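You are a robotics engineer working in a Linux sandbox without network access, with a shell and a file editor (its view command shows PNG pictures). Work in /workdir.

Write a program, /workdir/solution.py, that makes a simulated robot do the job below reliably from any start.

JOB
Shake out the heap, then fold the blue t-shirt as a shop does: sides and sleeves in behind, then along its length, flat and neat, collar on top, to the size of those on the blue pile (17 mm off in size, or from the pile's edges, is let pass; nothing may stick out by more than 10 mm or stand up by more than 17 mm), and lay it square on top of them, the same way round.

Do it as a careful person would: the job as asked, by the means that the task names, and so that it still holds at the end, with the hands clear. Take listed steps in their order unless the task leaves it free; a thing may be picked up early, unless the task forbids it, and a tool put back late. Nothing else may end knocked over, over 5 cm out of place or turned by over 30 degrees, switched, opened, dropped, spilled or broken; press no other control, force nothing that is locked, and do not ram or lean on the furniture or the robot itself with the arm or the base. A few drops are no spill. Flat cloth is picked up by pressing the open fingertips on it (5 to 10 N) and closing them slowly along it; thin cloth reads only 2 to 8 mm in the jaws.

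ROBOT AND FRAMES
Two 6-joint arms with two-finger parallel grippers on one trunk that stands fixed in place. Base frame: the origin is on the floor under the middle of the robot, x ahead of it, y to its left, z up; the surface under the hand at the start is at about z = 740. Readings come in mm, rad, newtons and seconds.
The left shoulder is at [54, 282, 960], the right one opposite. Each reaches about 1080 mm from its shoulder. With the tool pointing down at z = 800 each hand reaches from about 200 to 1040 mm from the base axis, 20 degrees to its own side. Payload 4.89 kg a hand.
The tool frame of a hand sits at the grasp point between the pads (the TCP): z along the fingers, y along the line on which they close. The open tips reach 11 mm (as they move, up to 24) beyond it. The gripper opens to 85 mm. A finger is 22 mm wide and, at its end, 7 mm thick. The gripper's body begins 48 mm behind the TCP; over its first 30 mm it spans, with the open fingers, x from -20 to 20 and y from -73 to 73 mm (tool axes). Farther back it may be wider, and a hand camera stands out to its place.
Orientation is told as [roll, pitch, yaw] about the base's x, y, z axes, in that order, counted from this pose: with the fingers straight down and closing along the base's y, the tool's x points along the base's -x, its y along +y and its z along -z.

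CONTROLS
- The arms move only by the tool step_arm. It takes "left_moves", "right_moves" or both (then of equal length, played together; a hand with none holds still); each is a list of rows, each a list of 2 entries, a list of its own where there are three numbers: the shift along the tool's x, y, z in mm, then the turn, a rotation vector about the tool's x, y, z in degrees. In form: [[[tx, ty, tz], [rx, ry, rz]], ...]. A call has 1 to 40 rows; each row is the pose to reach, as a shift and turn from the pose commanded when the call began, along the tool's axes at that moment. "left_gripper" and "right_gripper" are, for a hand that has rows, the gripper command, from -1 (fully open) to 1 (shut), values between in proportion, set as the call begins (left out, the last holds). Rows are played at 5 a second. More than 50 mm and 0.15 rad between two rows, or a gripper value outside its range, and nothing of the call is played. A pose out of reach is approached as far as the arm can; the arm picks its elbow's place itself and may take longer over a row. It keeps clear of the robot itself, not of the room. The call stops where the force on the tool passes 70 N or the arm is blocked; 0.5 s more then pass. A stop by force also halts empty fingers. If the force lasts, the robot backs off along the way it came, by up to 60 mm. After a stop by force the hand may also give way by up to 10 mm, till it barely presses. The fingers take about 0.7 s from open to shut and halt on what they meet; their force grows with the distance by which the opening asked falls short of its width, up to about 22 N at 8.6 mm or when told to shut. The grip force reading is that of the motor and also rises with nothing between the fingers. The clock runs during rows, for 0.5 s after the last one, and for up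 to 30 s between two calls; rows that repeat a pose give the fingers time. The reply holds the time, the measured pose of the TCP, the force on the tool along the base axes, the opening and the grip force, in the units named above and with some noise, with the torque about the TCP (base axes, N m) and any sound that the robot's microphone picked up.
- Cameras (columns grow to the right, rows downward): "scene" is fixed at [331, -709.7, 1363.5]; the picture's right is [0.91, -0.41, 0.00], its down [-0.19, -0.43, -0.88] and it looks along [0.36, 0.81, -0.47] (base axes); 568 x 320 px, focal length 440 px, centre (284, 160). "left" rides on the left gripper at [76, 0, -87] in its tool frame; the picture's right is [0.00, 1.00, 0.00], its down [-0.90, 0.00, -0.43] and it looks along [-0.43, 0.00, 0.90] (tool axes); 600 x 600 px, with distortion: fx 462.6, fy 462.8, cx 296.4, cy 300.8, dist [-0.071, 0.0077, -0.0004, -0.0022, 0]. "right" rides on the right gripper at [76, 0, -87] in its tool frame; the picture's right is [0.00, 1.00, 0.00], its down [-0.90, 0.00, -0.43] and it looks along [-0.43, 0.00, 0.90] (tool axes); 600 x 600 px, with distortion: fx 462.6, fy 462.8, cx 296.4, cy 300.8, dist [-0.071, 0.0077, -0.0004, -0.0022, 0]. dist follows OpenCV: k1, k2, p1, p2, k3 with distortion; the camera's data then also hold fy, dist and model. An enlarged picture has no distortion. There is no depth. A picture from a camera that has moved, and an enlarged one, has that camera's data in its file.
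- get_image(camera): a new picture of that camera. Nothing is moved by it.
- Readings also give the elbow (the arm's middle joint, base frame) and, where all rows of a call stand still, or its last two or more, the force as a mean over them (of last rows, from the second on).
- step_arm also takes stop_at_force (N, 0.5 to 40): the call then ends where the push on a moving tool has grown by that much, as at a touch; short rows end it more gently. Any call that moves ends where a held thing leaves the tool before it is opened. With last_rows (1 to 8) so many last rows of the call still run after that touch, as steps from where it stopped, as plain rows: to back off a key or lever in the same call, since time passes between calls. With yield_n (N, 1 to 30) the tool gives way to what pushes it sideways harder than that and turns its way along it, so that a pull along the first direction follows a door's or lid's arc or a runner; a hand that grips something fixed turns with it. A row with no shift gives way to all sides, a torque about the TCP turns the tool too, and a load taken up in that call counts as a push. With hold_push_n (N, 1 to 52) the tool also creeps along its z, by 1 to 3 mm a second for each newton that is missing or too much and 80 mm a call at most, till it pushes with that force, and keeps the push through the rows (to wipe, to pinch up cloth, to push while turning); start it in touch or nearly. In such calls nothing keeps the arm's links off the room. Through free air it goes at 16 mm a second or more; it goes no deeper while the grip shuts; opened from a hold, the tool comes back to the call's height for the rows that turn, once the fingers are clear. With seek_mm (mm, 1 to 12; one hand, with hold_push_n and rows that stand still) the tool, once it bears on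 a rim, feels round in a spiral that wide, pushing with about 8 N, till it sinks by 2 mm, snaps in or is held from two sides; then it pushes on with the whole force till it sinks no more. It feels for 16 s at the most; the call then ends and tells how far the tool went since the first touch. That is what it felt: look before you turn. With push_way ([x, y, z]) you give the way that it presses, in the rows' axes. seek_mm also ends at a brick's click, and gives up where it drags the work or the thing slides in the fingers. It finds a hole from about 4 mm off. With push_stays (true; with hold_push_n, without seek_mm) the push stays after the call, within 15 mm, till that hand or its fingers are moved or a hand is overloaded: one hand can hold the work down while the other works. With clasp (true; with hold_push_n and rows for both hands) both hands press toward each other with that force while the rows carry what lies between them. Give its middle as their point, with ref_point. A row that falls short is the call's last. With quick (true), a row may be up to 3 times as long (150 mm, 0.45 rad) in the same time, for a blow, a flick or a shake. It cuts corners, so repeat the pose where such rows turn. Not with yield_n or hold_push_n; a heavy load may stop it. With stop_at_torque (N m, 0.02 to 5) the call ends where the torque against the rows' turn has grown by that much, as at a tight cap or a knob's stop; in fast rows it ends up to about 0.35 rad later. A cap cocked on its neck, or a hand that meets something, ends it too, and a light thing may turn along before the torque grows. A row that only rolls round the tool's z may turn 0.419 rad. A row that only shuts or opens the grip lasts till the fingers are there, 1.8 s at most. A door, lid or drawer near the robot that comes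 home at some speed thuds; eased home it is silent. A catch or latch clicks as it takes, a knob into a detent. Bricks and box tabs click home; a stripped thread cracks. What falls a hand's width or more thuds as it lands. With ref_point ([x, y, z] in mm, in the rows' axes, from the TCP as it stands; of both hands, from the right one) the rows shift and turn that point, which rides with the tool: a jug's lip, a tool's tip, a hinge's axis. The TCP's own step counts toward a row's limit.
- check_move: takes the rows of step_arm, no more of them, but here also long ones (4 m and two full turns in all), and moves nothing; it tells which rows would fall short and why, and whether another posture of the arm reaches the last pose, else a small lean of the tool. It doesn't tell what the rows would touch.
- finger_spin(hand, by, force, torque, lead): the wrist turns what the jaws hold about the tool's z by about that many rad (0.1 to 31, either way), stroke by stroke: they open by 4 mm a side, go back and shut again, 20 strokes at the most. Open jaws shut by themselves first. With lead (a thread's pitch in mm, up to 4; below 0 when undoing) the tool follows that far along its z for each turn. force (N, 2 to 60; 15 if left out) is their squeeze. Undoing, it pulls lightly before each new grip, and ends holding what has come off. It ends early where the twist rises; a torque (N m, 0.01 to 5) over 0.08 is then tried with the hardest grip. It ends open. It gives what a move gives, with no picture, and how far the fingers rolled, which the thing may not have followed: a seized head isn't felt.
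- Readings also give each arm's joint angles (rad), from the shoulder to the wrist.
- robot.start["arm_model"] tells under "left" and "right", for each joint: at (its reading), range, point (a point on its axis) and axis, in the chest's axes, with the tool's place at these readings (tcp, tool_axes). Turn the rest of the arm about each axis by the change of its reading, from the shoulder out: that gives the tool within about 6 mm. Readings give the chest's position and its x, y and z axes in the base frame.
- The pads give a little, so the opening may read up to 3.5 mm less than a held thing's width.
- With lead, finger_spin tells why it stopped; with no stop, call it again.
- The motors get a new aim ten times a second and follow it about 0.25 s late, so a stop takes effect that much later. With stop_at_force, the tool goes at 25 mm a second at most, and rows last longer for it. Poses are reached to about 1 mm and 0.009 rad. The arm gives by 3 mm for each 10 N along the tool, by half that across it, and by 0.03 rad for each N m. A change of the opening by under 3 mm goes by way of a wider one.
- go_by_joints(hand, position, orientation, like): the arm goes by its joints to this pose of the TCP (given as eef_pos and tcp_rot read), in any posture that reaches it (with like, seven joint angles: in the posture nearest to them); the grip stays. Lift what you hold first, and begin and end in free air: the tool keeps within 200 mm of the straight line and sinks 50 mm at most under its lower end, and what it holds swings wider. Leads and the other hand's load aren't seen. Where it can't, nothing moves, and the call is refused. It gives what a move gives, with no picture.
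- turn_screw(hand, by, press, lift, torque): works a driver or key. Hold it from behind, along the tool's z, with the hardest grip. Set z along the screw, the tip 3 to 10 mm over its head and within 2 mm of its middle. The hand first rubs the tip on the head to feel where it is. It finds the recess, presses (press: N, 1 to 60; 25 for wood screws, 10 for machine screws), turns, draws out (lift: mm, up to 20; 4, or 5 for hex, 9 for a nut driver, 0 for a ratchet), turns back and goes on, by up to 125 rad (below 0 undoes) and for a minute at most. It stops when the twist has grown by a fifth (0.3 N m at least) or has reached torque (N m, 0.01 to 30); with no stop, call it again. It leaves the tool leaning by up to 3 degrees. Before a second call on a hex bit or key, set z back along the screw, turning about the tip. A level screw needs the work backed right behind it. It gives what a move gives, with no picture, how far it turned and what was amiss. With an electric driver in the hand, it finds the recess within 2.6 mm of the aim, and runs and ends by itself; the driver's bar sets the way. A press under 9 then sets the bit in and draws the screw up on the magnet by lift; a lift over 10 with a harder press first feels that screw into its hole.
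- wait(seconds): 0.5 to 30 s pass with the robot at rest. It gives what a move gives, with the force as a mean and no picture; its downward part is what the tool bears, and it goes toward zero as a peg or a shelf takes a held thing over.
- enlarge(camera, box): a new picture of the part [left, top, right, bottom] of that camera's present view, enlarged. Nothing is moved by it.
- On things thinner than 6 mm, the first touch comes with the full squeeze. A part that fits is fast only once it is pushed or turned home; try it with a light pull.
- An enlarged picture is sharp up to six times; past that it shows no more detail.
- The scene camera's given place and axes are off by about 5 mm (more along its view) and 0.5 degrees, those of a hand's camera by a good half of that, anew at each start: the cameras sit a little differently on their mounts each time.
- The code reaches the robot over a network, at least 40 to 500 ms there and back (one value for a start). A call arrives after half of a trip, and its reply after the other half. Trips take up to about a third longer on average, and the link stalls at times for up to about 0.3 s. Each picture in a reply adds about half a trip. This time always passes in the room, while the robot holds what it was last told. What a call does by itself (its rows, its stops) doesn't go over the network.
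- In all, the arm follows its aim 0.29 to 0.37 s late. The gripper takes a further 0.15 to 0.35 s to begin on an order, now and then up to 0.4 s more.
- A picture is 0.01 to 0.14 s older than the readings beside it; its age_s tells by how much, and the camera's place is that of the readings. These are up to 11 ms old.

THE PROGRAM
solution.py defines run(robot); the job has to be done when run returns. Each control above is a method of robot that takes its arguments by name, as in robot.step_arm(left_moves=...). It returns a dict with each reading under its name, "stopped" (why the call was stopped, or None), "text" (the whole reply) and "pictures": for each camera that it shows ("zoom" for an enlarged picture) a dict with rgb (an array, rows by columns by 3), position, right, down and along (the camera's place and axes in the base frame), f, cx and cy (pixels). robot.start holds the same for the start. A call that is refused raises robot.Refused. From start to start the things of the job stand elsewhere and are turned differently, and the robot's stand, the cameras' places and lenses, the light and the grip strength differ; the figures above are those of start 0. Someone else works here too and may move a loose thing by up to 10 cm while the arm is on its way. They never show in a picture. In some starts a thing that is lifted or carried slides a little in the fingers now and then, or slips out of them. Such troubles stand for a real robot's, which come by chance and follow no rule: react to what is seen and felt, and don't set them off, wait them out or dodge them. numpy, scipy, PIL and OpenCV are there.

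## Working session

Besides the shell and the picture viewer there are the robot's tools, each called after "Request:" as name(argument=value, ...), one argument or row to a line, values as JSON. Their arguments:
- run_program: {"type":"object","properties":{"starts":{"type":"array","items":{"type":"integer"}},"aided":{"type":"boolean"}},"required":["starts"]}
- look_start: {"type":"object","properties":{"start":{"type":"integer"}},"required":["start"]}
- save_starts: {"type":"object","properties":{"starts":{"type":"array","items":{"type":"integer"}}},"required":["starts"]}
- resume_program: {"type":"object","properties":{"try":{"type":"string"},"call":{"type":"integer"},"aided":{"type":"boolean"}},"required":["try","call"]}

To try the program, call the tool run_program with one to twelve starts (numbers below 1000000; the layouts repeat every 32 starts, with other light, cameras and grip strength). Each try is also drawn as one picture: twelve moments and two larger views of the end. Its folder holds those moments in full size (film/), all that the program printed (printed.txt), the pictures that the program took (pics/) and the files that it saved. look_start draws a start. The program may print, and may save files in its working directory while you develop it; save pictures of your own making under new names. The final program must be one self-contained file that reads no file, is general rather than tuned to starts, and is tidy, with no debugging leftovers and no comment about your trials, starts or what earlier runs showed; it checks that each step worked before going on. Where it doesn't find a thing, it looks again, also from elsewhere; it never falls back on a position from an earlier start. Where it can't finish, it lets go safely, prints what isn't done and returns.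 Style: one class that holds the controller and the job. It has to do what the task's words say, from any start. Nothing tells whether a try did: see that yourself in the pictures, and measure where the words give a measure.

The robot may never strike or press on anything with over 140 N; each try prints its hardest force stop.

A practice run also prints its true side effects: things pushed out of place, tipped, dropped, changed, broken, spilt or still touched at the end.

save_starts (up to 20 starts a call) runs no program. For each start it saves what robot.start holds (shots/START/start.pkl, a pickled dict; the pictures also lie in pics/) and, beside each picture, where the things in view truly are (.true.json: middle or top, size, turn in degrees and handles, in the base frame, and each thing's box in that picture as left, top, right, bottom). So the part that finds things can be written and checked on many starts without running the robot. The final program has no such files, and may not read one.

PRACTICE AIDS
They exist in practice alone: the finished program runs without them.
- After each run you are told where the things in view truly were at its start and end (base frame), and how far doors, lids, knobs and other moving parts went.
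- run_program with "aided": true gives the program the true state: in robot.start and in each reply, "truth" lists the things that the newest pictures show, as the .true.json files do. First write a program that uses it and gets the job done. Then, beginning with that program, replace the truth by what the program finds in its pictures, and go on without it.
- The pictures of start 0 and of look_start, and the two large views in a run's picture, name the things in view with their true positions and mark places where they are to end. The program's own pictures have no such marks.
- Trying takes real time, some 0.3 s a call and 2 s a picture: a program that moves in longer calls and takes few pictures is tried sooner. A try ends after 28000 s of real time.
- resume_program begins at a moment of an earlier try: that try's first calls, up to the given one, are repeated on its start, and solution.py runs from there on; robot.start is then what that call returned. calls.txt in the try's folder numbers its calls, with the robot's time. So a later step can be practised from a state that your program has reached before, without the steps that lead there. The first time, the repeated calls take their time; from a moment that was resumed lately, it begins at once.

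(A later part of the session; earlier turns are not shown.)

```bash
cd /workdir; for s in 0 2 3; do echo "=== $s"; cut -c1-200 runs/013_start$s/log.txt | head -60; done
```

```text
=== 0
shoulder_v 145
    survey pile [408.57 -87.74] 8.02 shirt [716.8  -20.91] {'collar near': ([676.0, -60.0], -174), 'collar far': ([292.0, -100.0], 0), 'open': ([292.0, -436.0], -3)}
    view 1 c 5 origin [436.0, -328.0]
    truth top 73.0 open 0.2 c [725.0, -27.0, 768.0] own [[663, -6, 742], [687, -94, 742], [716, -123, 741], [686, 58, 741]] neck [824.0, -53.0, 742.0]
    fit 0 0
    changed left 0.01 0.0
    changed right 0.07 0.0
[24s r262 c12] pinched l:[656, 52, 3] L0.00 F[0.3, -0.4, 5.2] w4.5 g3.7 r:[719, -127, 1] L0.01 F[1.4, 0.0, 5.8] w3.7 g21.4
    SHORT c 14 stopped in row 4 (right hand): the force on the tool changed by as much as was asked; the commanded pose now lies on the row's line, as far along as the tool got 
[38s r605 c14] taut l:[366, -199, 518] L0.09 F[0.1, 0.1, -0.7] w0.0 g17.7 r:[342, -678, 522] L0.01 F[0.5, 0.3, -0.2] w3.7 g22.0
[39s r630 c15] put down l:[363, -211, 521] L0.12 F[-0.1, 0.4, -0.2] w0.0 g17.5 r:[340, -668, 520] L0.00 F[0.9, -0.1, -0.9] w3.7 g21.9
[59s r889 c22] step tips l:[432, 698, 392] L0.00 F[0.3, 0.2, -0.4] w50.0 g0.1 r:[479, -661, 124] L0.00 F[0.4, -0.7, -0.4] w50.9 g0.1
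    view 2 c 24 origin [192.0, -730.0]
    truth top 48.0 open 0.37 c [494.0, -403.0, 757.0] own [[507, -272, 742], [463, -324, 782], [479, -651, 757], [531, -200, 741]] neck [475.0, -432.0, 741.0]
    fit 0.15 0.63
    changed left 0.01 0.01
    changed right 0.03 0.0
[79s r975 c31] pinched l:[564, -215, 2] L0.01 F[-0.5, 1.6, 7.1] w4.1 g5.0 r:[478, -653, 0] L0.00 F[0.6, 3.1, 5.7] w3.7 g21.9
    SHORT c 33 stopped in row 2 (right hand): the force on the tool changed by as much as was asked; the commanded pose now lies on the row's line, as far along as the tool got 
[86s r1034 c33] taut l:[365, -192, 519] L0.08 F[-0.5, -2.1, -0.4] w3.7 g4.7 r:[341, -689, 518] L0.01 F[1.4, 2.9, -0.3] w3.7 g21.3
    SHORT c 36 stopped in row 1 (right hand): the force on the tool changed by as much as was asked; the commanded pose now lies on the row's line, as far along as the tool got 
[91s r1070 c36] taut l:[366, -188, 520] L0.07 F[-0.4, -3.6, 0.7] w3.7 g4.2 r:[339, -690, 520] L0.00 F[-0.1, 3.4, 0.2] w3.7 g21.9
    SHORT c 39 None ['left hand out of reach, approached as far as the arm can: row 5 (row 5: the arm would meet the other arm; short by 19.0 mm and 0.017 rad)', 'right hand out of reach, approached a
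[96s r1109 c39] put down l:[296, -195, 360] L0.01 F[0.8, -0.9, 0.3] w3.7 g4.2 r:[268, -675, 352] L0.00 F[-0.5, 1.4, -0.2] w3.7 g21.9
[104s r1159 c42] step tips l:[634, -212, 115] L0.00 F[0.2, -0.8, 0.3] w50.2 g0.0 r:[608, -693, 114] L0.00 F[1.3, -0.1, -0.3] w49.7 g0.0
    view 3 c 44 origin [239.0, -764.0]
    truth top 36.0 open 0.59 c [567.0, -449.0, 750.0] own [[424, -293, 744], [413, -591, 750], [618, -689, 754], [615, -228, 745]] neck [569.0, -458.0, 742.0]
    fit 0.34 0.81
    changed left 0.01 0.0
    changed right 0.03 0.0
[120s r1200 c50] pinched l:[431, -291, 2] L0.01 F[0.3, -0.1, 6.5] w3.5 g21.7 r:[416, -582, 2] L0.00 F[1.4, 0.9, 5.7] w2.8 g22.2
[133s r1306 c53] laid l:[655, 83, 7] L0.00 F[-0.3, 0.2, 0.2] w3.0 g21.2 r:[684, -203, 7] L0.00 F[-0.3, -1.0, 1.8] w2.8 g21.8
[137s r1335 c55] step hem l:[655, 82, 106] L0.00 F[0.4, 0.0, -0.5] w36.4 g0.0 r:[684, -202, 106] L0.00 F[-0.2, 0.5, -0.2] w35.7 g0.0
    view 4 c 57 origin [193.0, -397.0]
    truth top 55.0 open 0.83 c [466.0, -86.0, 762.0] own [[659, 81, 752], [682, -204, 759], [389, -280, 750], [350, 96, 741]] neck [278.0, -113.0, 762.0]
    fit 0.35 0.74
    changed left 0.01 0.01
    changed right 0.02 0.0
[156s r1471 c63] pinched l:[298, 7, 2] L0.01 F[-1.0, 1.0, 6.3] w0.0 g0.1 r:[319, -213, 2] L0.00 F[0.2, 1.7, 5.7] w1.8 g22.0
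[161s r1514 c65] step tips l:[296, 7, 100] L0.01 F[0.0, 0.3, -0.2] w39.9 g0.0 r:[319, -214, 101] L0.00 F[0.3, -0.4, -0.6] w40.1 g0.1
    view 5 c 67 origin [200.0, -400.0]
    truth top 48.0 open 0.79 c [461.0, -87.0, 761.0] own [[647, 86, 752], [672, -202, 759], [392, -279, 750], [342, 88, 741]] neck [291.0, -123.0, 747.0]
    fit 0.15 0.86
    changed left 0.01 0.01
    changed right 0.05 0.0
[176s r1565 c73] pinched l:[655, 84, 2] L0.00 F[-0.3, 0.6, 6.4] w2.5 g21.1 r:[677, -205, 3] L0.00 F[-1.1, -0.5, 7.2] w2.4 g21.9
[189s r1669 c76] laid l:[654, 82, 8] L0.00 F[0.0, 0.2, 0.7] w2.5 g21.7 r:[685, -202, 7] L0.00 F[-0.3, 0.3, 0.9] w2.4 g22.8
[192s r1685 c78] step hem l:[655, 81, 108] L0.00 F[0.4, -0.4, 1.0] w36.5 g0.0 r:[685, -203, 107] L0.00 F[0.7, 0.1, -0.3] w36.3 g0.1
    view 6 c 80 origin [190.0, -406.0]
    truth top 49.0 open 0.84 c [459.0, -85.0, 761.0] own [[659, 90, 747], [699, -201, 753], [411, -290, 749], [369, 66, 741]] neck [282.0, -112.0, 742.0]
    fit 0.47 0.81
    changed left 0.0 0.0
    changed right 0.02 0.0
[206s r1735 c86] pinched l:[657, 92, 2] L0.00 F[0.1, -2.3, 6.1] w2.7 g21.4 r:[695, -196, 2] L0.00 F[-3.0, -0.2, 7.3] w2.6 g21.9
[216s r1829 c89] laid l:[654, 82, 7] L0.00 F[-0.8, -0.6, -0.5] w2.7 g21.6 r:[685, -203, 7] L0.00 F[-0.4, 0.1, 0.0] w2.6 g21.7
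[220s r1852 c91] step hem l:[654, 81, 106] L0.00 F[0.2, -0.7, -1.3] w36.5 g0.0 r:[685, -203, 107] L0.00 F[0.0, -0.3, -1.3] w36.3 g0.0
    view 7 c 93 origin [190.0, -418.0]
    truth top 48.0 open 0.86 c [459.0, -86.0, 760.0] own [[663, 79, 750], [695, -209, 750], [401, -308, 748], [367, 74, 741]] neck [280.0, -104.0, 742.0]
    fit 0.38 0.74
    changed left 0.01 0.01
=== 2
shoulder_v 165
    survey pile [ 454.83 -110.51] -9.02 shirt [762.45  -6.25] {'collar near': ([716.0, -100.0], 180), 'collar far': ([332.0, -132.0], 0), 'open': ([324.0, -500.0], 0)}
       true [ 462. -110.  771.] -10.0
       true [ 472. -113.  750.] -13.0
    view 1 c 5 origin [490.0, -322.0]
    truth top 73.0 open 0.2 c [785.0, -20.0, 768.0] own [[724, 5, 742], [743, -85, 742], [771, -115, 741], [749, 67, 741]] neck [882.0, -50.0, 742.0]
    fit 0 0
    changed left 0.02 0.0
    changed right 0.06 0.0
[24s r243 c12] pinched l:[713, 62, 1] L0.01 F[-0.2, 1.2, 6.6] w4.1 g2.9 r:[767, -122, 2] L0.00 F[1.0, -0.9, 5.4] w3.7 g2.9
    SHORT c 14 stopped in row 4 (left hand): the held thing left the tool; the commanded pose is now the measured one 
[38s r609 c14] taut l:[385, -248, 518] L0.23 F[0.5, 0.5, 1.1] w0.1 g17.3 r:[387, -756, 515] L0.01 F[0.1, -0.6, -1.2] w3.6 g2.3
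[40s r666 c15] put down l:[384, -259, 519] L0.26 F[-0.1, 0.6, -0.3] w0.1 g17.0 r:[385, -743, 520] L0.00 F[0.2, 0.1, -0.6] w3.6 g2.4
[60s r896 c22] step tips l:[429, 699, 398] L0.00 F[0.2, 0.0, 0.2] w50.4 g0.1 r:[523, -714, 123] L0.00 F[0.4, -0.2, -0.2] w49.3 g0.0
    view 2 c 24 origin [233.0, -788.0]
    truth top 54.0 open 0.39 c [546.0, -442.0, 755.0] own [[501, -324, 741], [447, -391, 745], [518, -701, 753], [549, -291, 741]] neck [513.0, -475.0, 742.0]
    fit 0.15 0.73
    changed left 0.03 0.0
    changed right 0.04 0.01
[78s r952 c31] pinched l:[443, -393, 2] L0.01 F[1.0, -1.0, 4.7] w3.5 g20.4 r:[506, -701, 1] L0.00 F[-0.2, 0.1, 6.0] w3.5 g21.2
    SHORT c 33 stopped in row 2 (left hand): the force on the tool changed by as much as was asked; the commanded pose now lies on the row's line, as far along as the tool got 
[85s r1013 c33] taut l:[385, -308, 517] L0.37 F[0.2, -3.5, -0.1] w3.5 g20.9 r:[385, -695, 516] L0.00 F[0.1, 3.0, 0.0] w3.5 g20.9
    SHORT c 36 stopped in row 1 (right hand): the force on the tool changed by as much as was asked; the commanded pose now lies on the row's line, as far along as the tool got 
[90s r1047 c36] taut l:[383, -305, 518] L0.37 F[0.1, -4.4, 0.3] w3.5 g20.3 r:[383, -698, 522] L0.00 F[0.5, 4.8, -0.5] w3.5 g20.7
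    SHORT c 39 None ['left hand out of reach, approached as far as the arm can: row 4 (row 4: the arm would meet the other arm; short by 11.0 mm and 0.017 rad)', 'right hand out of reach, approached a
[94s r1080 c39] put down l:[329, -317, 389] L0.10 F[0.0, -0.7, 0.1] w3.5 g20.4 r:[327, -684, 383] L0.00 F[0.4, 2.2, -1.1] w3.5 g21.0
[102s r1135 c42] step tips l:[655, -315, 118] L0.22 F[0.6, 0.1, -0.2] w50.1 g0.2 r:[652, -680, 118] L0.00 F[-0.4, -0.2, 0.2] w50.6 g0.1
    view 3 c 44 origin [198.0, -785.0]
    truth top 46.0 open 0.72 c [510.0, -496.0, 750.0] own [[432, -287, 742], [669, -325, 754], [669, -672, 754], [369, -524, 741]] neck [481.0, -624.0, 742.0]
    fit 0.2 0.8
    changed left 0.02 0.01
    changed right 0.1 0.0
[118s r1183 c50] pinched l:[412, -298, 3] L0.00 F[0.3, 0.3, 5.6] w1.3 g20.3 r:[316, -573, 3] L0.00 F[0.9, 0.1, 5.4] w2.2 g21.0
[130s r1281 c53] laid l:[712, 42, 6] L0.00 F[-0.2, -0.2, 0.6] w0.9 g20.9 r:[710, -243, 7] L0.00 F[-0.1, -0.4, 0.7] w2.2 g20.5
[133s r1303 c55] step hem l:[712, 45, 107] L0.00 F[-0.3, 0.6, 0.7] w35.7 g0.0 r:[711, -243, 107] L0.00 F[-0.2, -0.6, -1.0] w35.9 g0.0
    view 4 c 57 origin [208.0, -416.0]
    truth top 77.0 open 0.72 c [530.0, -123.0, 765.0] own [[657, 68, 745], [470, 8, 742], [326, -172, 743], [649, -232, 777]] neck [535.0, -290.0, 742.0]
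    fit 0.15 0.69
    changed left 0.03 0.01
    changed right 0.09 0.0
[153s r1420 c63] pinched l:[435, 52, 4] L0.00 F[1.2, -0.8, 6.5] w3.6 g7.6 r:[327, -204, 2] L0.00 F[0.4, 1.9, 6.1] w1.6 g20.9
    SHORT c 64 stopped in row 21 (right hand): the held thing left the tool; the commanded pose is now the measured one 
[158s r1466 c64] put down l:[400, -345, 512] L0.50 F[-1.1, -1.7, 0.3] w3.0 g6.8 r:[390, -583, 511] L0.00 F[-0.1, -1.0, 0.3] w0.1 g16.1
    SHORT c 67 None ['left hand out of reach, approached as far as the arm can: row 7 (row 7: joint 3 at its end (1 is at the shoulder); short by 20.0 mm and 0.035 rad)']
    SHORT c 69 None ['left hand out of reach, approached as far as the arm can: row 1 (row 1: joint 3 at its end (1 is at the shoulder); short by 41.0 mm and 0.017 rad)']
    SHORT c 71 None ['left hand out of reach, approached as far as the arm can: row 2 (row 2: joint 3 at its end (1 is at the shoulder); short by 15.0 mm and 0.0 rad)']
[169s r1554 c71] step tips l:[474, -535, 556] L1.22 F[-0.1, 0.3, -0.9] w49.8 g0.1 r:[431, -698, 399] L0.00 F[0.4, -0.3, 0.7] w50.4 g0.0
    view 5 c 73 origin [166.0, -844.0]
    truth top 88.0 open 0.21 c [470.0, -546.0, 770.0] own [[515, -475, 752], [455, -472, 780], [394, -580, 741], [472, -605, 741]] neck [424.0, -572.0, 742.0]
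    fit 0 0
    changed left 0.17 0.0
[181s r1571 c75] step tips l:[411, -455, 131] L0.20 F[-1.0, 0.1, 0.5] w39.6 g0.0 r:[422, -642, 130] L0.00 F[0.1, -1.5, 0.2] w40.5 g0.0
    view 6 c 77 origin [167.0, -844.0]
    truth top 88.0 open 0.21 c [470.0, -546.0, 770.0] own [[515, -475, 752], [455, -472, 780], [394, -580, 741], [472, -605, 741]] neck [424.0, -572.0, 742.0]
    fit 0 0
    changed left 0.16 0.0
    changed right 0.06 0.01
[203s r1695 c84] pinched l:[414, -457, 2] L0.18 F[1.2, 4.5, 7.7] w3.2 g3.8 r:[516, -611, 4] L0.01 F[-0.7, -0.2, 6.1] w7.6 g18.6
    SHORT c 86 stopped in row 3 (left hand): the force on the tool changed by as much as was asked; the commanded pose now lies on the row's line, as far along as the tool got 
[213s r1803 c86] taut l:[384, -305, 518] L0.38 F[-0.5, -3.0, -0.4] w3.2 g3.9 r:[387, -697, 519] L0.01 F[0.6, 2.4, -0.4] w7.0 g17.2
=== 3
shoulder_v 145
    survey pile [408.63 -60.3 ] -1.07 shirt [705.45  12.79] {'collar near': ([676.0, -60.0], 180), 'collar far': ([292.0, -60.0], 0), 'open': ([284.0, -476.0], 0)}
       true [413. -64. 771.] -2.0
       true [423. -63. 750.] -5.0
    view 1 c 5 origin [418.0, -294.0]
    truth top 73.0 open 0.2 c [713.0, 9.0, 768.0] own [[653, 36, 742], [668, -55, 742], [694, -86, 741], [682, 97, 741]] neck [808.0, -27.0, 742.0]
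    fit 0 0
    changed left 0.02 0.0
    changed right 0.05 0.0
[29s r276 c12] pinched l:[644, 91, 1] L0.00 F[0.8, 1.6, 5.6] w3.8 g8.3 r:[690, -94, 2] L0.00 F[1.4, -0.5, 5.2] w3.0 g6.3
    SHORT c 14 stopped in row 4 (left hand): the force on the tool changed by as much as was asked; the commanded pose now lies on the row's line, as far along as the tool got 
[42s r651 c14] taut l:[342, -231, 518] L0.17 F[-0.3, -3.8, -0.2] w3.8 g8.4 r:[344, -718, 519] L0.01 F[-0.2, 2.7, -0.5] w3.0 g5.8
    SHORT c 17 stopped in row 1 (right hand): the force on the tool changed by as much as was asked; the commanded pose now lies on the row's line, as far along as the tool got 
[48s r761 c17] taut l:[345, -230, 520] L0.15 F[0.5, -3.7, 0.2] w3.8 g8.3 r:[345, -723, 521] L0.01 F[-0.4, 2.9, 0.4] w3.0 g6.4
    SHORT c 20 None ['left hand out of reach, approached as far as the arm can: row 14 (row 14: the arm would meet the other arm; short by 6.0 mm and 0.0 rad)']
[56s r861 c20] put down l:[301, -241, 417] L0.08 F[0.9, -2.9, -0.1] w3.8 g8.3 r:[297, -710, 411] L0.01 F[0.3, 4.1, -0.6] w4.4 g9.1
[64s r960 c23] step tips l:[612, -241, 114] L0.00 F[-0.1, 0.0, -0.7] w50.1 g0.0 r:[614, -712, 116] L0.00 F[0.3, -0.6, 0.0] w50.1 g0.0
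    view 2 c 25 origin [216.0, -826.0]
    truth top 50.0 open 0.65 c [568.0, -502.0, 748.0] own [[436, -292, 742], [358, -601, 742], [641, -731, 775], [606, -302, 749]] neck [545.0, -533.0, 742.0]
    fit 0.34 1.0
    changed left 0.0 0.03
    changed right 0.04 0.0
[84s r1020 c32] pinched l:[430, -314, 2] L0.01 F[0.8, -1.4, 6.8] w1.9 g31.0 r:[365, -599, 2] L0.01 F[1.1, 0.3, 5.0] w2.6 g31.2
[98s r1123 c35] laid l:[667, 85, 8] L0.00 F[-0.7, 0.2, 0.0] w1.9 g31.0 r:[669, -203, 10] L0.00 F[-0.3, 0.3, -0.7] w2.6 g30.5
[102s r1149 c37] step hem l:[668, 85, 107] L0.00 F[0.6, -0.4, 0.1] w35.8 g0.0 r:[669, -204, 108] L0.00 F[1.1, -0.5, 0.5] w36.2 g0.1
    view 3 c 39 origin [168.0, -366.0]
    truth top 49.0 open 0.84 c [457.0, -67.0, 761.0] own [[658, 101, 753], [669, -199, 759], [401, -253, 741], [343, 133, 745]] neck [279.0, -87.0, 744.0]
    fit 0.55 0.81
    changed left 0.0 0.01
    changed right 0.01 0.02
[118s r1197 c45] pinched l:[658, 88, 2] L0.01 F[0.8, -1.2, 6.9] w3.0 g30.4 r:[670, -202, 2] L0.01 F[0.5, -0.3, 4.7] w2.2 g30.7
[129s r1294 c48] laid l:[669, 82, 8] L0.00 F[-0.6, -0.8, 0.2] w3.0 g30.8 r:[671, -203, 7] L0.00 F[-0.9, -0.3, -0.1] w2.2 g30.7
[132s r1321 c50] step hem l:[669, 83, 108] L0.00 F[0.6, -0.5, -0.1] w36.2 g0.0 r:[670, -204, 107] L0.00 F[0.1, -0.1, 0.6] w36.3 g0.1
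    view 4 c 52 origin [168.0, -376.0]
    truth top 49.0 open 0.81 c [467.0, -61.0, 762.0] own [[670, 101, 753], [678, -205, 756], [401, -249, 750], [423, 105, 741]] neck [279.0, -62.0, 751.0]
    fit 0.61 0.83
    changed left 0.0 0.01
    changed right 0.16 0.0
[143s r1335 c55] step tips l:[330, 52, 129] L0.00 F[-0.4, 0.4, -0.5] w39.9 g0.0 r:[287, -159, 128] L0.00 F[0.8, -0.5, -0.1] w39.9 g0.1
    view 5 c 57 origin [166.0, -376.0]
    truth top 49.0 open 0.81 c [467.0, -61.0, 762.0] own [[670, 101, 753], [678, -205, 756], [401, -249, 750], [423, 105, 741]] neck [279.0, -62.0, 751.0]
    fit 0.6 0.81
    changed left 0.0 0.02
    changed right 0.01 0.02
[161s r1388 c63] pinched l:[667, 87, 2] L0.01 F[-0.4, 0.8, 6.9] w3.3 g30.4 r:[673, -203, 2] L0.00 F[-1.0, -0.9, 7.0] w2.3 g30.4
[173s r1496 c66] laid l:[670, 84, 7] L0.00 F[-0.7, -0.6, -0.1] w3.3 g31.0 r:[670, -204, 7] L0.00 F[-1.3, -0.1, 0.8] w2.3 g30.6
[176s r1525 c68] step hem l:[670, 83, 107] L0.00 F[0.0, -0.2, 0.4] w36.7 g0.0 r:[669, -204, 107] L0.00 F[-0.3, 0.2, -0.7] w36.7 g0.1
    view 6 c 70 origin [170.0, -380.0]
    truth top 55.0 open 0.81 c [470.0, -63.0, 762.0] own [[675, 99, 753], [681, -208, 755], [380, -264, 745], [416, 115, 741]] neck [283.0, -56.0, 753.0]
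    fit 0.55 0.83
    changed left 0.0 0.03
    changed right 0.01 0.02
[192s r1580 c76] pinched l:[669, 85, 2] L0.01 F[-1.1, 0.0, 7.3] w3.1 g31.1 r:[675, -205, 2] L0.00 F[-0.6, -0.7, 5.9] w2.2 g31.4
[204s r1685 c79] laid l:[670, 84, 8] L0.00 F[0.2, 0.4, -0.6] w3.1 g31.0 r:[670, -204, 7] L0.00 F[-0.2, 0.8, 0.6] w2.2 g30.2
[207s r1707 c81] step hem l:[670, 83, 108] L0.00 F[0.2, -0.5, -0.4] w36.1 g0.0 r:[669, -204, 106] L0.00 F[0.4, 0.4, 0.0] w36.2 g0.0
    view 7 c 83 origin [172.0, -388.0]
    truth top 50.0 open 0.82 c [472.0, -65.0, 761.0] own [[677, 97, 751], [683, -207, 757], [373, -273, 746], [401, 105, 741]] neck [283.0, -63.0, 755.0]
    fit 0.48 0.83
    changed left 0.0 0.0
    changed right 0.04 0.0
```

View /workdir/runs/013_start0/survey00.png

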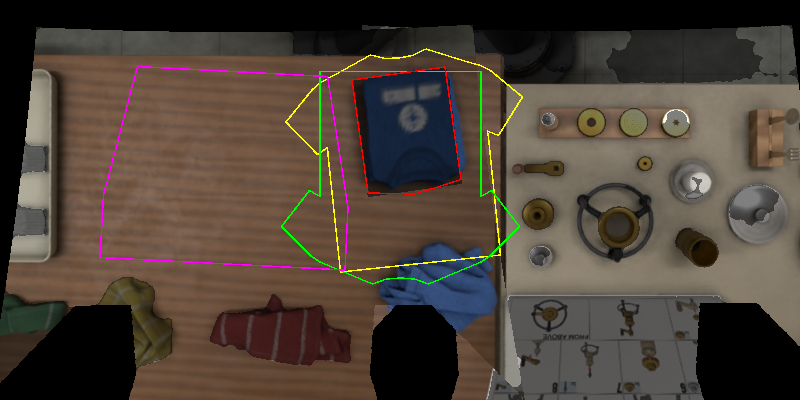

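View /workdir/start0/pics/000_scene.png

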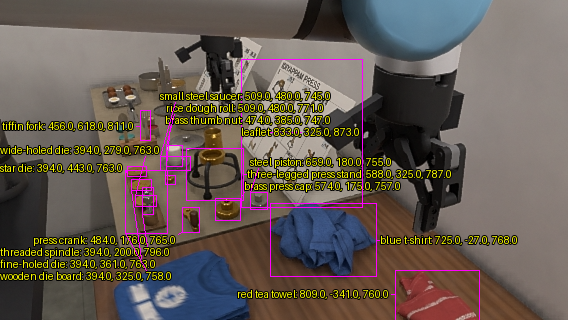

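```bash
cd /workdir; cat dev/mont.py; python3 - <<'E'
import cv2, numpy as np
ims=[cv2.imread(f'runs/013_start{s}/survey00.png') for s in (2,5,7,9,13,14,15,8)]
rows=[np.hstack(ims[i:i+2]) for i in range(0,8,2)]
cv2.imwrite('view/s.png',np.vstack(rows))
E
for s in 5 7 9; do echo "=== $s"; grep -v "changed\|truth top" runs/013_start$s/log.txt | cut -c1-170 | head -42; done
```

```text
import sys,cv2,numpy as np,glob,os
# mont.py out cols size files...
out,cols,size=sys.argv[1],int(sys.argv[2]),int(sys.argv[3])
ims=[]
for f in sys.argv[4:]:
    im=cv2.imread(f); s=size/max(im.shape[:2]); im=cv2.resize(im,None,fx=s,fy=s,interpolation=cv2.INTER_AREA)
    cv2.putText(im,os.path.basename(f)[:-4],(4,16),0,0.55,(0,255,255),1); ims.append(im)
rows=[]
for i in range(0,len(ims),cols):
    r=ims[i:i+cols]; h=max(x.shape[0] for x in r); row=np.zeros((h,size*cols,3),np.uint8)
    for j,x in enumerate(r): row[:x.shape[0],j*size:j*size+x.shape[1]]=x[:,:size]
    rows.append(row)
cv2.imwrite(out,np.vstack(rows))
=== 5
shoulder_v 145
    survey pile [424.74 201.26] 18.41 shirt [712.12 296.07] {'collar near': ([692.0, -52.0], -159), 'collar far': ([308.0, -108.0], 0), 'open': ([284.0, -540.0], 12)}
       true [424. 197. 771.] 17.0
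       true [433. 208. 750.] 15.0
    view 1 c 5 origin [417.0, -6.0]
    fit 0 0
[27s r248 c12] pinched l:[618, 357, 3] L0.01 F[-1.4, -0.4, 5.3] w4.3 g3.9 r:[724, 199, 2] L0.02 F[2.0, 0.1, 6.1] w4.5 g4.4
    SHORT c 14 stopped in row 2 (left hand): the arm was blocked (arm near the other arm); the commanded pose is now the measured one 
[38s r552 c14] taut l:[310, -365, 515] L0.47 F[-0.5, 0.2, -0.7] w4.3 g3.4 r:[378, -685, 518] L0.01 F[-0.3, -0.4, -1.4] w4.5 g3.1
    SHORT c 17 stopped in row 1 (left hand): the arm was blocked (arm near the other arm); the commanded pose is now the measured one 
[42s r655 c17] taut l:[309, -376, 519] L0.49 F[0.5, 0.8, -0.9] w4.3 g3.1 r:[375, -680, 520] L0.00 F[0.2, -0.3, 0.2] w4.5 g3.6
    SHORT c 19 None ['left hand out of reach, approached as far as the arm can: row 2 (row 2: the arm would meet the other arm; short by 11.0 mm and 0.0 rad)']
[45s r701 c19] put down l:[313, -391, 487] L0.52 F[0.2, -0.7, -0.2] w4.3 g2.9 r:[373, -668, 475] L0.00 F[0.6, -0.4, 0.4] w4.5 g3.9
    SHORT c 20 None ['left hand out of reach, approached as far as the arm can: row 1 (row 1: the arm would meet the other arm; short by 38.0 mm and 0.087 rad)']
[49s r793 c22] step tips l:[311, -389, 587] L0.60 F[-0.2, -0.7, -0.3] w50.0 g0.1 r:[380, -668, 542] L0.00 F[0.4, -0.4, 0.3] w49.5 g0.0
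    view 2 c 24 origin [54.0, -820.0]
    fit 0.15 0.57
    SHORT c 25 None ['left hand out of reach, approached as far as the arm can: row 20 (row 20: the arm would meet the other arm; short by 35.0 mm and 0.017 rad)']
[60s r809 c25] step tips l:[311, -308, 141] L0.00 F[-0.2, -0.5, -0.6] w39.9 g0.1 r:[373, -697, 130] L0.00 F[-0.1, -1.1, 0.1] w40.5 g0.1
    view 3 c 27 origin [61.0, -820.0]
    fit 0.15 0.63
    SHORT c 28 None ['left hand out of reach, approached as far as the arm can: row 19 (row 19: the arm would meet the other arm; short by 6.0 mm and 0.0 rad)']
[70s r823 c28] step tips l:[316, -300, 142] L0.01 F[0.8, 0.2, -0.9] w40.1 g0.0 r:[417, -686, 150] L0.01 F[-0.3, 0.3, -0.2] w40.7 g0.1
    view 4 c 30 origin [60.0, -819.0]
    fit 0.15 0.64
[88s r974 c35] pinched l:[435, 503, 400] L0.00 F[-0.6, 0.2, -0.1] w39.8 g0.0 r:[375, -697, 9] L0.00 F[1.3, -0.7, 6.5] w51.9 g9.2
    SHORT c 37 stopped in row 3 (right hand): the held thing left the tool; the commanded pose is now the measured one 
[96s r1061 c37] step one tip l:[435, 503, 400] L0.00 F[-0.8, 0.3, -1.5] w39.8 g0.0 r:[374, -696, 24] L0.01 F[0.6, -2.0, 3.8] w44.3 g1.7
    view 5 c 39 origin [34.0, -808.0]
    fit 0.15 0.61
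[117s r1218 c46] pinched l:[343, -343, 3] L0.01 F[-0.4, 1.0, 5.1] w6.9 g6.8 r:[361, -682, 8] L0.01 F[0.2, -1.0, 6.8] w51.0 g9.0
    SHORT c 48 stopped in row 3 (right hand): the held thing left the tool; the commanded pose is now the measured one 
[125s r1320 c48] step tips l:[343, -342, 15] L0.01 F[-0.2, 0.4, 0.2] w39.6 g0.0 r:[360, -681, 22] L0.00 F[-0.8, -0.6, 3.1] w44.7 g1.4
    view 6 c 50 origin [16.0, -800.0]
    fit 0.15 0.63
    SHORT c 51 None ['left hand out of reach, approached as far as the arm can: row 19 (row 19: the arm would meet the other arm; short by 43.0 mm and 0.052 rad)']
[135s r1373 c51] step tips l:[303, -251, 158] L0.00 F[-0.5, 0.0, 0.1] w40.4 g0.0 r:[344, -658, 149] L0.01 F[-0.1, -1.0, 0.8] w40.1 g0.1
    view 7 c 53 origin [18.0, -800.0]
    fit 0.15 0.64
    SHORT c 54 None ['left hand out of reach, approached as far as the arm can: row 18 (row 18: the arm would meet the other arm; short by 19.0 mm and 0.017 rad)']
[145s r1384 c54] step tips l:[288, -234, 174] L0.00 F[-0.4, 0.0, 0.0] w40.2 g0.0 r:[345, -641, 186] L0.04 F[-0.4, -0.1, 0.9] w40.4 g0.2
    view 8 c 56 origin [18.0, -800.0]
=== 7
shoulder_v 185
    survey pile [372.22  -9.3 ] 11.35 shirt [681.83  38.08] {'collar near': ([636.0, -20.0], 180), 'collar far': ([252.0, -36.0], 0), 'open': ([236.0, -420.0], 0)}
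    view 1 c 5 origin [384.0, -258.0]
    fit 0 0
[24s r249 c12] pinched l:[597, 118, 1] L0.00 F[0.7, -1.1, 5.5] w3.3 g10.4 r:[672, -53, 2] L0.01 F[0.7, -1.7, 6.2] w2.9 g9.3
[38s r640 c14] taut l:[297, -161, 515] L0.01 F[0.1, -3.3, -0.2] w3.3 g10.5 r:[300, -636, 522] L0.01 F[0.1, 2.0, -0.6] w2.9 g9.2
    SHORT c 15 None ['left hand out of reach, approached as far as the arm can: row 1 (row 1: the arm would meet the other arm; short by 18.0 mm and 0.017 rad)']
[39s r662 c15] put down l:[295, -178, 518] L0.01 F[0.0, -1.4, -0.7] w3.3 g10.6 r:[295, -645, 521] L0.00 F[0.3, 0.9, 0.3] w2.9 g8.8
[47s r777 c18] step tips l:[566, -184, 114] L0.00 F[0.2, -0.4, 0.0] w50.5 g0.1 r:[559, -656, 113] L0.00 F[0.8, 0.2, -0.3] w50.0 g0.0
    view 2 c 20 origin [166.0, -693.0]
    fit 0.28 0.96
[62s r842 c26] pinched l:[339, -229, 2] L0.01 F[0.9, -0.9, 6.1] w2.4 g32.6 r:[339, -520, 3] L0.01 F[1.1, 0.0, 6.8] w1.7 g32.7
[76s r968 c29] laid l:[628, 126, 7] L0.00 F[-0.3, -0.5, 3.8] w2.3 g33.1 r:[628, -162, 6] L0.00 F[0.0, -0.2, 1.6] w1.7 g32.9
[79s r989 c31] step hem l:[628, 124, 107] L0.00 F[-0.4, 0.6, 0.4] w36.6 g0.0 r:[627, -164, 105] L0.00 F[-0.6, -0.3, 0.2] w35.4 g0.2
    view 3 c 33 origin [126.0, -328.0]
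    fit 0.45 0.9
[93s r1032 c39] pinched l:[623, 126, 2] L0.01 F[-1.1, 0.0, 5.6] w3.2 g32.6 r:[619, -163, 2] L0.01 F[-0.3, 0.0, 5.1] w2.7 g33.3
[104s r1125 c42] laid l:[628, 124, 8] L0.00 F[0.2, -0.1, 0.0] w3.2 g32.5 r:[629, -166, 7] L0.00 F[0.2, -0.5, -0.8] w2.7 g32.8
[107s r1143 c44] step hem l:[629, 125, 108] L0.00 F[-0.5, -0.5, 0.6] w36.0 g0.1 r:[630, -163, 107] L0.00 F[0.1, -0.3, -0.1] w36.0 g0.1
    view 4 c 46 origin [135.0, -342.0]
    fit 0.5 0.94
[121s r1204 c52] pinched l:[265, 81, 2] L0.01 F[0.6, -2.5, 8.6] w1.7 g33.1 r:[329, -228, 2] L0.01 F[0.8, -0.9, 6.3] w2.6 g32.6
[131s r1277 c54] taut l:[298, -227, 516] L0.13 F[0.6, -2.7, -1.0] w0.9 g32.3 r:[298, -612, 517] L0.01 F[-0.1, 2.8, -0.5] w2.6 g32.6
[136s r1316 c57] taut l:[295, -227, 520] L0.10 F[0.7, -3.9, -0.6] w0.9 g32.7 r:[297, -616, 519] L0.00 F[0.3, 3.9, -0.8] w2.6 g32.9
    SHORT c 60 None ['left hand out of reach, approached as far as the arm can: row 7 (row 7: the arm would meet the other arm; short by 10.0 mm and 0.0 rad)']
[142s r1361 c60] put down l:[279, -238, 476] L0.08 F[-0.2, -2.5, 0.4] w0.9 g33.1 r:[275, -605, 470] L0.00 F[0.3, 2.1, -0.6] w2.6 g32.6
[150s r1416 c63] step tips l:[564, -235, 115] L0.00 F[0.4, -0.9, -0.1] w50.0 g0.1 r:[565, -603, 114] L0.00 F[-0.2, 0.0, 0.3] w50.5 g0.0
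    view 5 c 65 origin [149.0, -694.0]
    fit 0.28 0.64
[169s r1492 c72] pinched l:[557, -232, 3] L0.01 F[0.7, 0.0, 5.7] w4.3 g32.3 r:[564, -596, 0] L0.00 F[-1.8, -1.3, 8.9] w3.0 g32.7
[176s r1562 c74] taut l:[295, -224, 518] L0.11 F[0.1, -3.7, -0.5] w3.5 g32.5 r:[299, -616, 516] L0.00 F[-0.1, 2.4, -1.0] w3.0 g33.2
[180s r1599 c77] taut l:[294, -223, 517] L0.10 F[-0.2, -4.6, -0.4] w3.5 g32.6 r:[294, -619, 523] L0.00 F[-0.1, 3.6, -1.1] w3.0 g32.5
    SHORT c 80 None ['left hand out of reach, approached as far as the arm can: row 6 (row 6: the arm would meet the other arm; short by 12.0 mm and 0.0 rad)']
[185s r1636 c80] put down l:[282, -233, 486] L0.09 F[-0.5, -1.8, 0.1] w3.5 g32.8 r:[276, -604, 472] L0.00 F[-0.1, 0.7, -1.2] w3.0 g32.9
[192s r1688 c83] step tips l:[566, -235, 114] L0.00 F[0.2, 0.5, 1.3] w49.5 g0.0 r:[568, -607, 115] L0.00 F[-0.1, -0.2, -0.4] w49.7 g0.2
    view 6 c 85 origin [156.0, -709.0]
    fit 0.25 0.79
[207s r1732 c91] pinched l:[318, -249, 4] L0.01 F[0.1, 0.8, 7.4] w1.7 g32.9 r:[333, -538, 3] L0.01 F[1.4, -0.1, 6.9] w2.6 g32.6
[219s r1819 c94] laid l:[630, 125, 7] L0.00 F[-0.9, 0.3, 0.6] w1.7 g32.6 r:[629, -162, 7] L0.00 F[-0.2, -0.6, 2.3] w2.6 g32.9
[222s r1841 c96] step hem l:[628, 122, 108] L0.00 F[-0.3, 0.5, 0.1] w35.5 g0.2 r:[630, -162, 105] L0.00 F[0.5, -0.6, 0.3] w36.4 g0.0
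    view 7 c 98 origin [126.0, -358.0]
    fit 0.32 0.73
=== 9
shoulder_v 165
    survey pile [418.73 331.23] 10.71 shirt [719.41 401.66] {'collar near': ([668.0, -76.0], 180), 'collar far': ([308.0, 20.0], 0), 'open': ([292.0, -20.0], -3)}
       true [419. 328. 771.] 10.0
       true [430. 340. 750.] 7.0
    view 1 c 5 origin [418.0, 99.0]
    fit 0 0
[23s r157 c12] pinched l:[647, 485, 2] L0.01 F[1.5, -2.1, 7.3] w3.3 g38.4 r:[689, 302, 2] L0.20 F[-4.2, -1.8, 6.2] w2.9 g37.7
[36s r573 c14] taut l:[367, 213, 517] L0.01 F[0.2, -3.5, -0.4] w3.3 g38.4 r:[344, -262, 516] L0.00 F[0.9, 3.4, -0.5] w2.9 g37.7
[41s r711 c17] taut l:[365, 218, 521] L0.00 F[0.1, -3.6, -0.4] w3.3 g37.9 r:[338, -263, 521] L0.01 F[1.2, 3.9, 0.8] w2.9 g37.8
[49s r867 c20] laid l:[658, 191, 8] L0.00 F[0.1, -0.8, 1.0] w3.3 g37.8 r:[632, -265, 10] L0.00 F[0.1, 1.0, 0.0] w2.9 g37.7
[52s r897 c22] step tips l:[659, 190, 110] L0.00 F[0.0, 0.2, -0.2] w36.4 g0.0 r:[632, -266, 110] L0.00 F[0.3, 0.5, -0.1] w35.6 g0.1
    view 2 c 24 origin [226.0, -334.0]
    fit 0.35 1.0
[67s r948 c31] pinched l:[413, 165, 2] L0.01 F[1.4, -0.8, 6.7] w1.9 g38.0 r:[376, -123, 2] L0.00 F[0.3, 0.0, 5.1] w1.7 g38.3
[78s r1029 c34] laid l:[662, 68, 7] L0.00 F[-0.2, 0.7, 1.0] w1.5 g38.0 r:[661, -219, 5] L0.00 F[0.2, 0.4, 0.9] w1.7 g37.9
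[82s r1047 c36] step hem l:[660, 67, 107] L0.00 F[-0.7, 0.6, 1.1] w35.9 g0.1 r:[662, -218, 106] L0.00 F[0.7, 0.2, -0.1] w35.4 g0.0
    view 3 c 38 origin [152.0, -388.0]
    fit 0.78 0.84
    sleeves 0.88 0.49 hem [ 3.  0. -1. -0. -1. -1. -1. -0.  0.  1.  4.]
[95s r1092 c44] pinched l:[314, 75, 2] L0.01 F[0.3, 1.0, 6.4] w1.9 g37.8 r:[293, -235, 2] L0.01 F[1.8, 0.4, 7.2] w2.5 g37.7
[106s r1177 c47] laid l:[301, 78, 8] L0.00 F[-0.2, 0.7, 0.5] w1.9 g37.7 r:[300, -229, 8] L0.00 F[0.2, -0.8, -0.1] w2.5 g37.6
[109s r1195 c49] step shoulders l:[299, 78, 107] L0.00 F[0.2, 0.3, -0.1] w36.0 g0.1 r:[300, -229, 107] L0.00 F[-0.2, 0.1, -0.2] w36.3 g0.0
    view 4 c 51 origin [159.0, -378.0]
    fit 0.92 1.0
    sleeves 0.83 0.77 hem [1. 3. 2. 1. 1. 1. 1. 1. 1. 1. 2.]
[123s r1238 c57] pinched l:[301, 95, 2] L0.01 F[1.2, -0.9, 7.0] w2.1 g37.8 r:[296, -236, 2] L0.01 F[1.5, -0.4, 6.0] w2.7 g37.7
[134s r1334 c60] laid l:[294, 87, 7] L0.00 F[0.4, -1.6, -0.2] w2.1 g37.9 r:[294, -238, 9] L0.00 F[0.7, 0.5, 0.5] w2.7 g37.7
[137s r1346 c62] step shoulders l:[294, 87, 107] L0.00 F[-0.4, -0.2, 0.0] w36.5 g0.1 r:[293, -239, 108] L0.00 F[0.1, 0.3, -0.2] w36.5 g0.1
    view 5 c 64 origin [158.0, -381.0]
    fit 0.48 1.0
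[150s r1390 c70] pinched l:[653, 72, 2] L0.00 F[-1.7, 0.0, 7.3] w2.3 g37.7 r:[650, -217, 2] L0.01 F[-1.2, -0.4, 6.7] w1.9 g37.6
[161s r1492 c73] laid l:[661, 69, 7] L0.00 F[-0.6, -0.3, 0.2] w2.3 g37.7 r:[662, -221, 8] L0.00 F[-0.3, -0.1, 0.6] w1.9 g37.9
[164s r1517 c75] step hem l:[661, 68, 107] L0.00 F[-0.7, 0.1, 0.5] w36.4 g0.1 r:[662, -220, 108] L0.00 F[-0.3, -0.5, -0.7] w35.9 g0.2
    view 6 c 77 origin [158.0, -386.0]
    fit 0.78 0.99
    sleeves 0.47 0.47 hem [ 3.  3. -0. -3. -4. -4. -3. -2. -2. -2.  0.]
[178s r1570 c83] pinched l:[301, 78, 2] L0.00 F[0.7, -0.9, 6.5] w2.2 g37.8 r:[301, -251, 2] L0.01 F[1.6, 0.7, 6.8] w2.6 g37.8
[189s r1662 c86] laid l:[292, 87, 7] L0.00 F[0.0, -0.3, 0.8] w2.2 g37.7 r:[292, -239, 8] L0.00 F[-0.4, 0.1, -0.2] w2.6 g38.1
[192s r1680 c88] step shoulders l:[291, 88, 108] L0.00 F[0.4, -0.2, -0.5] w36.3 g0.2 r:[292, -238, 107] L0.00 F[0.4, -0.1, 0.2] w35.4 g0.1
    view 7 c 90 origin [143.0, -386.0]
    fit 1.0 1.0
    sleeves 0.89 0.81 hem [-0. -2. -2. -3. -3. -2. -2. -2. -1. -1.  1.]
```

View /workdir/view/s.png

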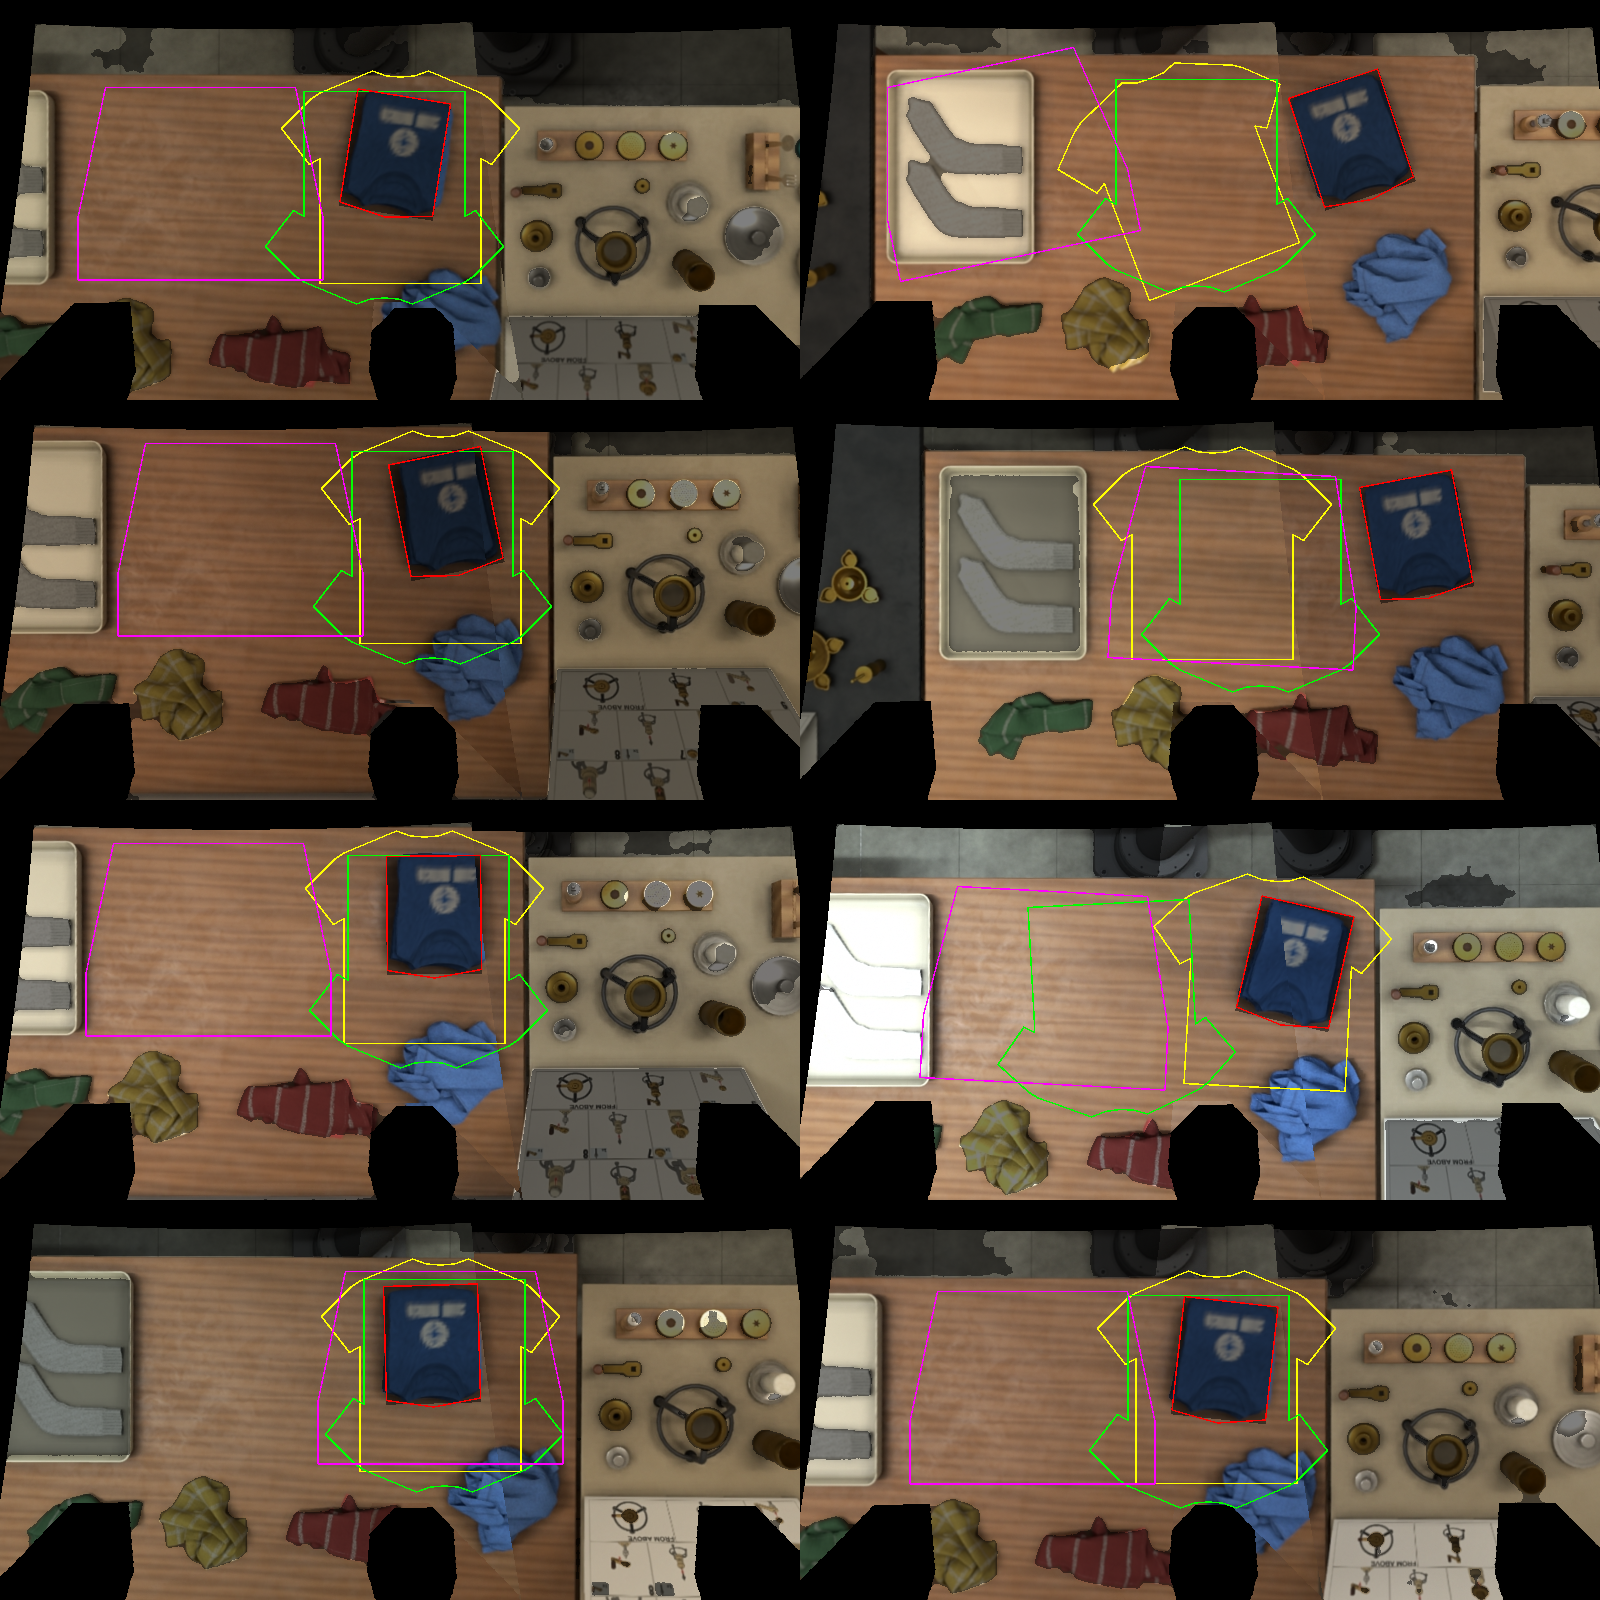

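```bash
cd /workdir; python3 dev/mont.py view/m.png 4 400 runs/013_start9/top0*.png runs/013_start9/top1*.png 2>&1 | tail -1;  ls runs/013_start9/; python3 dev/mont.py view/m.png 4 400 runs/013_start9/top0*.png; tail -22 runs/013_start9/log.txt | cut -c1-200
```

```text
AttributeError: 'NoneType' object has no attribute 'shape'
calls.txt
film
film.png
log.txt
pics
printed.txt
solution.py
survey00.png
top01.png
top02.png
top03.png
top04.png
top05.png
top06.png
top07.png
    fit 0.48 1.0
    changed left 0.02 0.0
    changed right 0.0 0.01
[150s r1390 c70] pinched l:[653, 72, 2] L0.00 F[-1.7, 0.0, 7.3] w2.3 g37.7 r:[650, -217, 2] L0.01 F[-1.2, -0.4, 6.7] w1.9 g37.6
[161s r1492 c73] laid l:[661, 69, 7] L0.00 F[-0.6, -0.3, 0.2] w2.3 g37.7 r:[662, -221, 8] L0.00 F[-0.3, -0.1, 0.6] w1.9 g37.9
[164s r1517 c75] step hem l:[661, 68, 107] L0.00 F[-0.7, 0.1, 0.5] w36.4 g0.1 r:[662, -220, 108] L0.00 F[-0.3, -0.5, -0.7] w35.9 g0.2
    view 6 c 77 origin [158.0, -386.0]
    truth top 29.0 open 0.92 c [452.0, -83.0, 745.0] own [[671, 85, 749], [670, -224, 750], [384, -259, 741], [380, 86, 741]] neck [252.0, -90.0, 742.0]
    fit 0.78 0.99
    sleeves 0.47 0.47 hem [ 3.  3. -0. -3. -4. -4. -3. -2. -2. -2.  0.]
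    changed left 0.06 0.0
    changed right 0.02 0.0
[178s r1570 c83] pinched l:[301, 78, 2] L0.00 F[0.7, -0.9, 6.5] w2.2 g37.8 r:[301, -251, 2] L0.01 F[1.6, 0.7, 6.8] w2.6 g37.8
[189s r1662 c86] laid l:[292, 87, 7] L0.00 F[0.0, -0.3, 0.8] w2.2 g37.7 r:[292, -239, 8] L0.00 F[-0.4, 0.1, -0.2] w2.6 g38.1
[192s r1680 c88] step shoulders l:[291, 88, 108] L0.00 F[0.4, -0.2, -0.5] w36.3 g0.2 r:[292, -238, 107] L0.00 F[0.4, -0.1, 0.2] w35.4 g0.1
    view 7 c 90 origin [143.0, -386.0]
    truth top 27.0 open 0.96 c [433.0, -75.0, 744.0] own [[658, 91, 750], [651, -220, 750], [332, -310, 743], [350, 139, 741]] neck [241.0, -82.0, 731.0]
    fit 1.0 1.0
    sleeves 0.89 0.81 hem [-0. -2. -2. -3. -3. -2. -2. -2. -1. -1.  1.]
    changed right 0.03 0.0
[209s r1790 c95] pinched l:[429, 502, 398] L0.00 F[0.9, 0.2, 0.3] w35.7 g0.0 r:[342, -306, 3] L0.01 F[1.1, -0.4, 4.0] w34.4 g19.0
[216s r1830 c98] end l:[429, 502, 398] L0.00 F[-0.8, 0.2, -0.2] w85.1 g0.0 r:[430, -500, 400] L0.00 F[0.5, 0.4, 0.5] w85.2 g0.1
```

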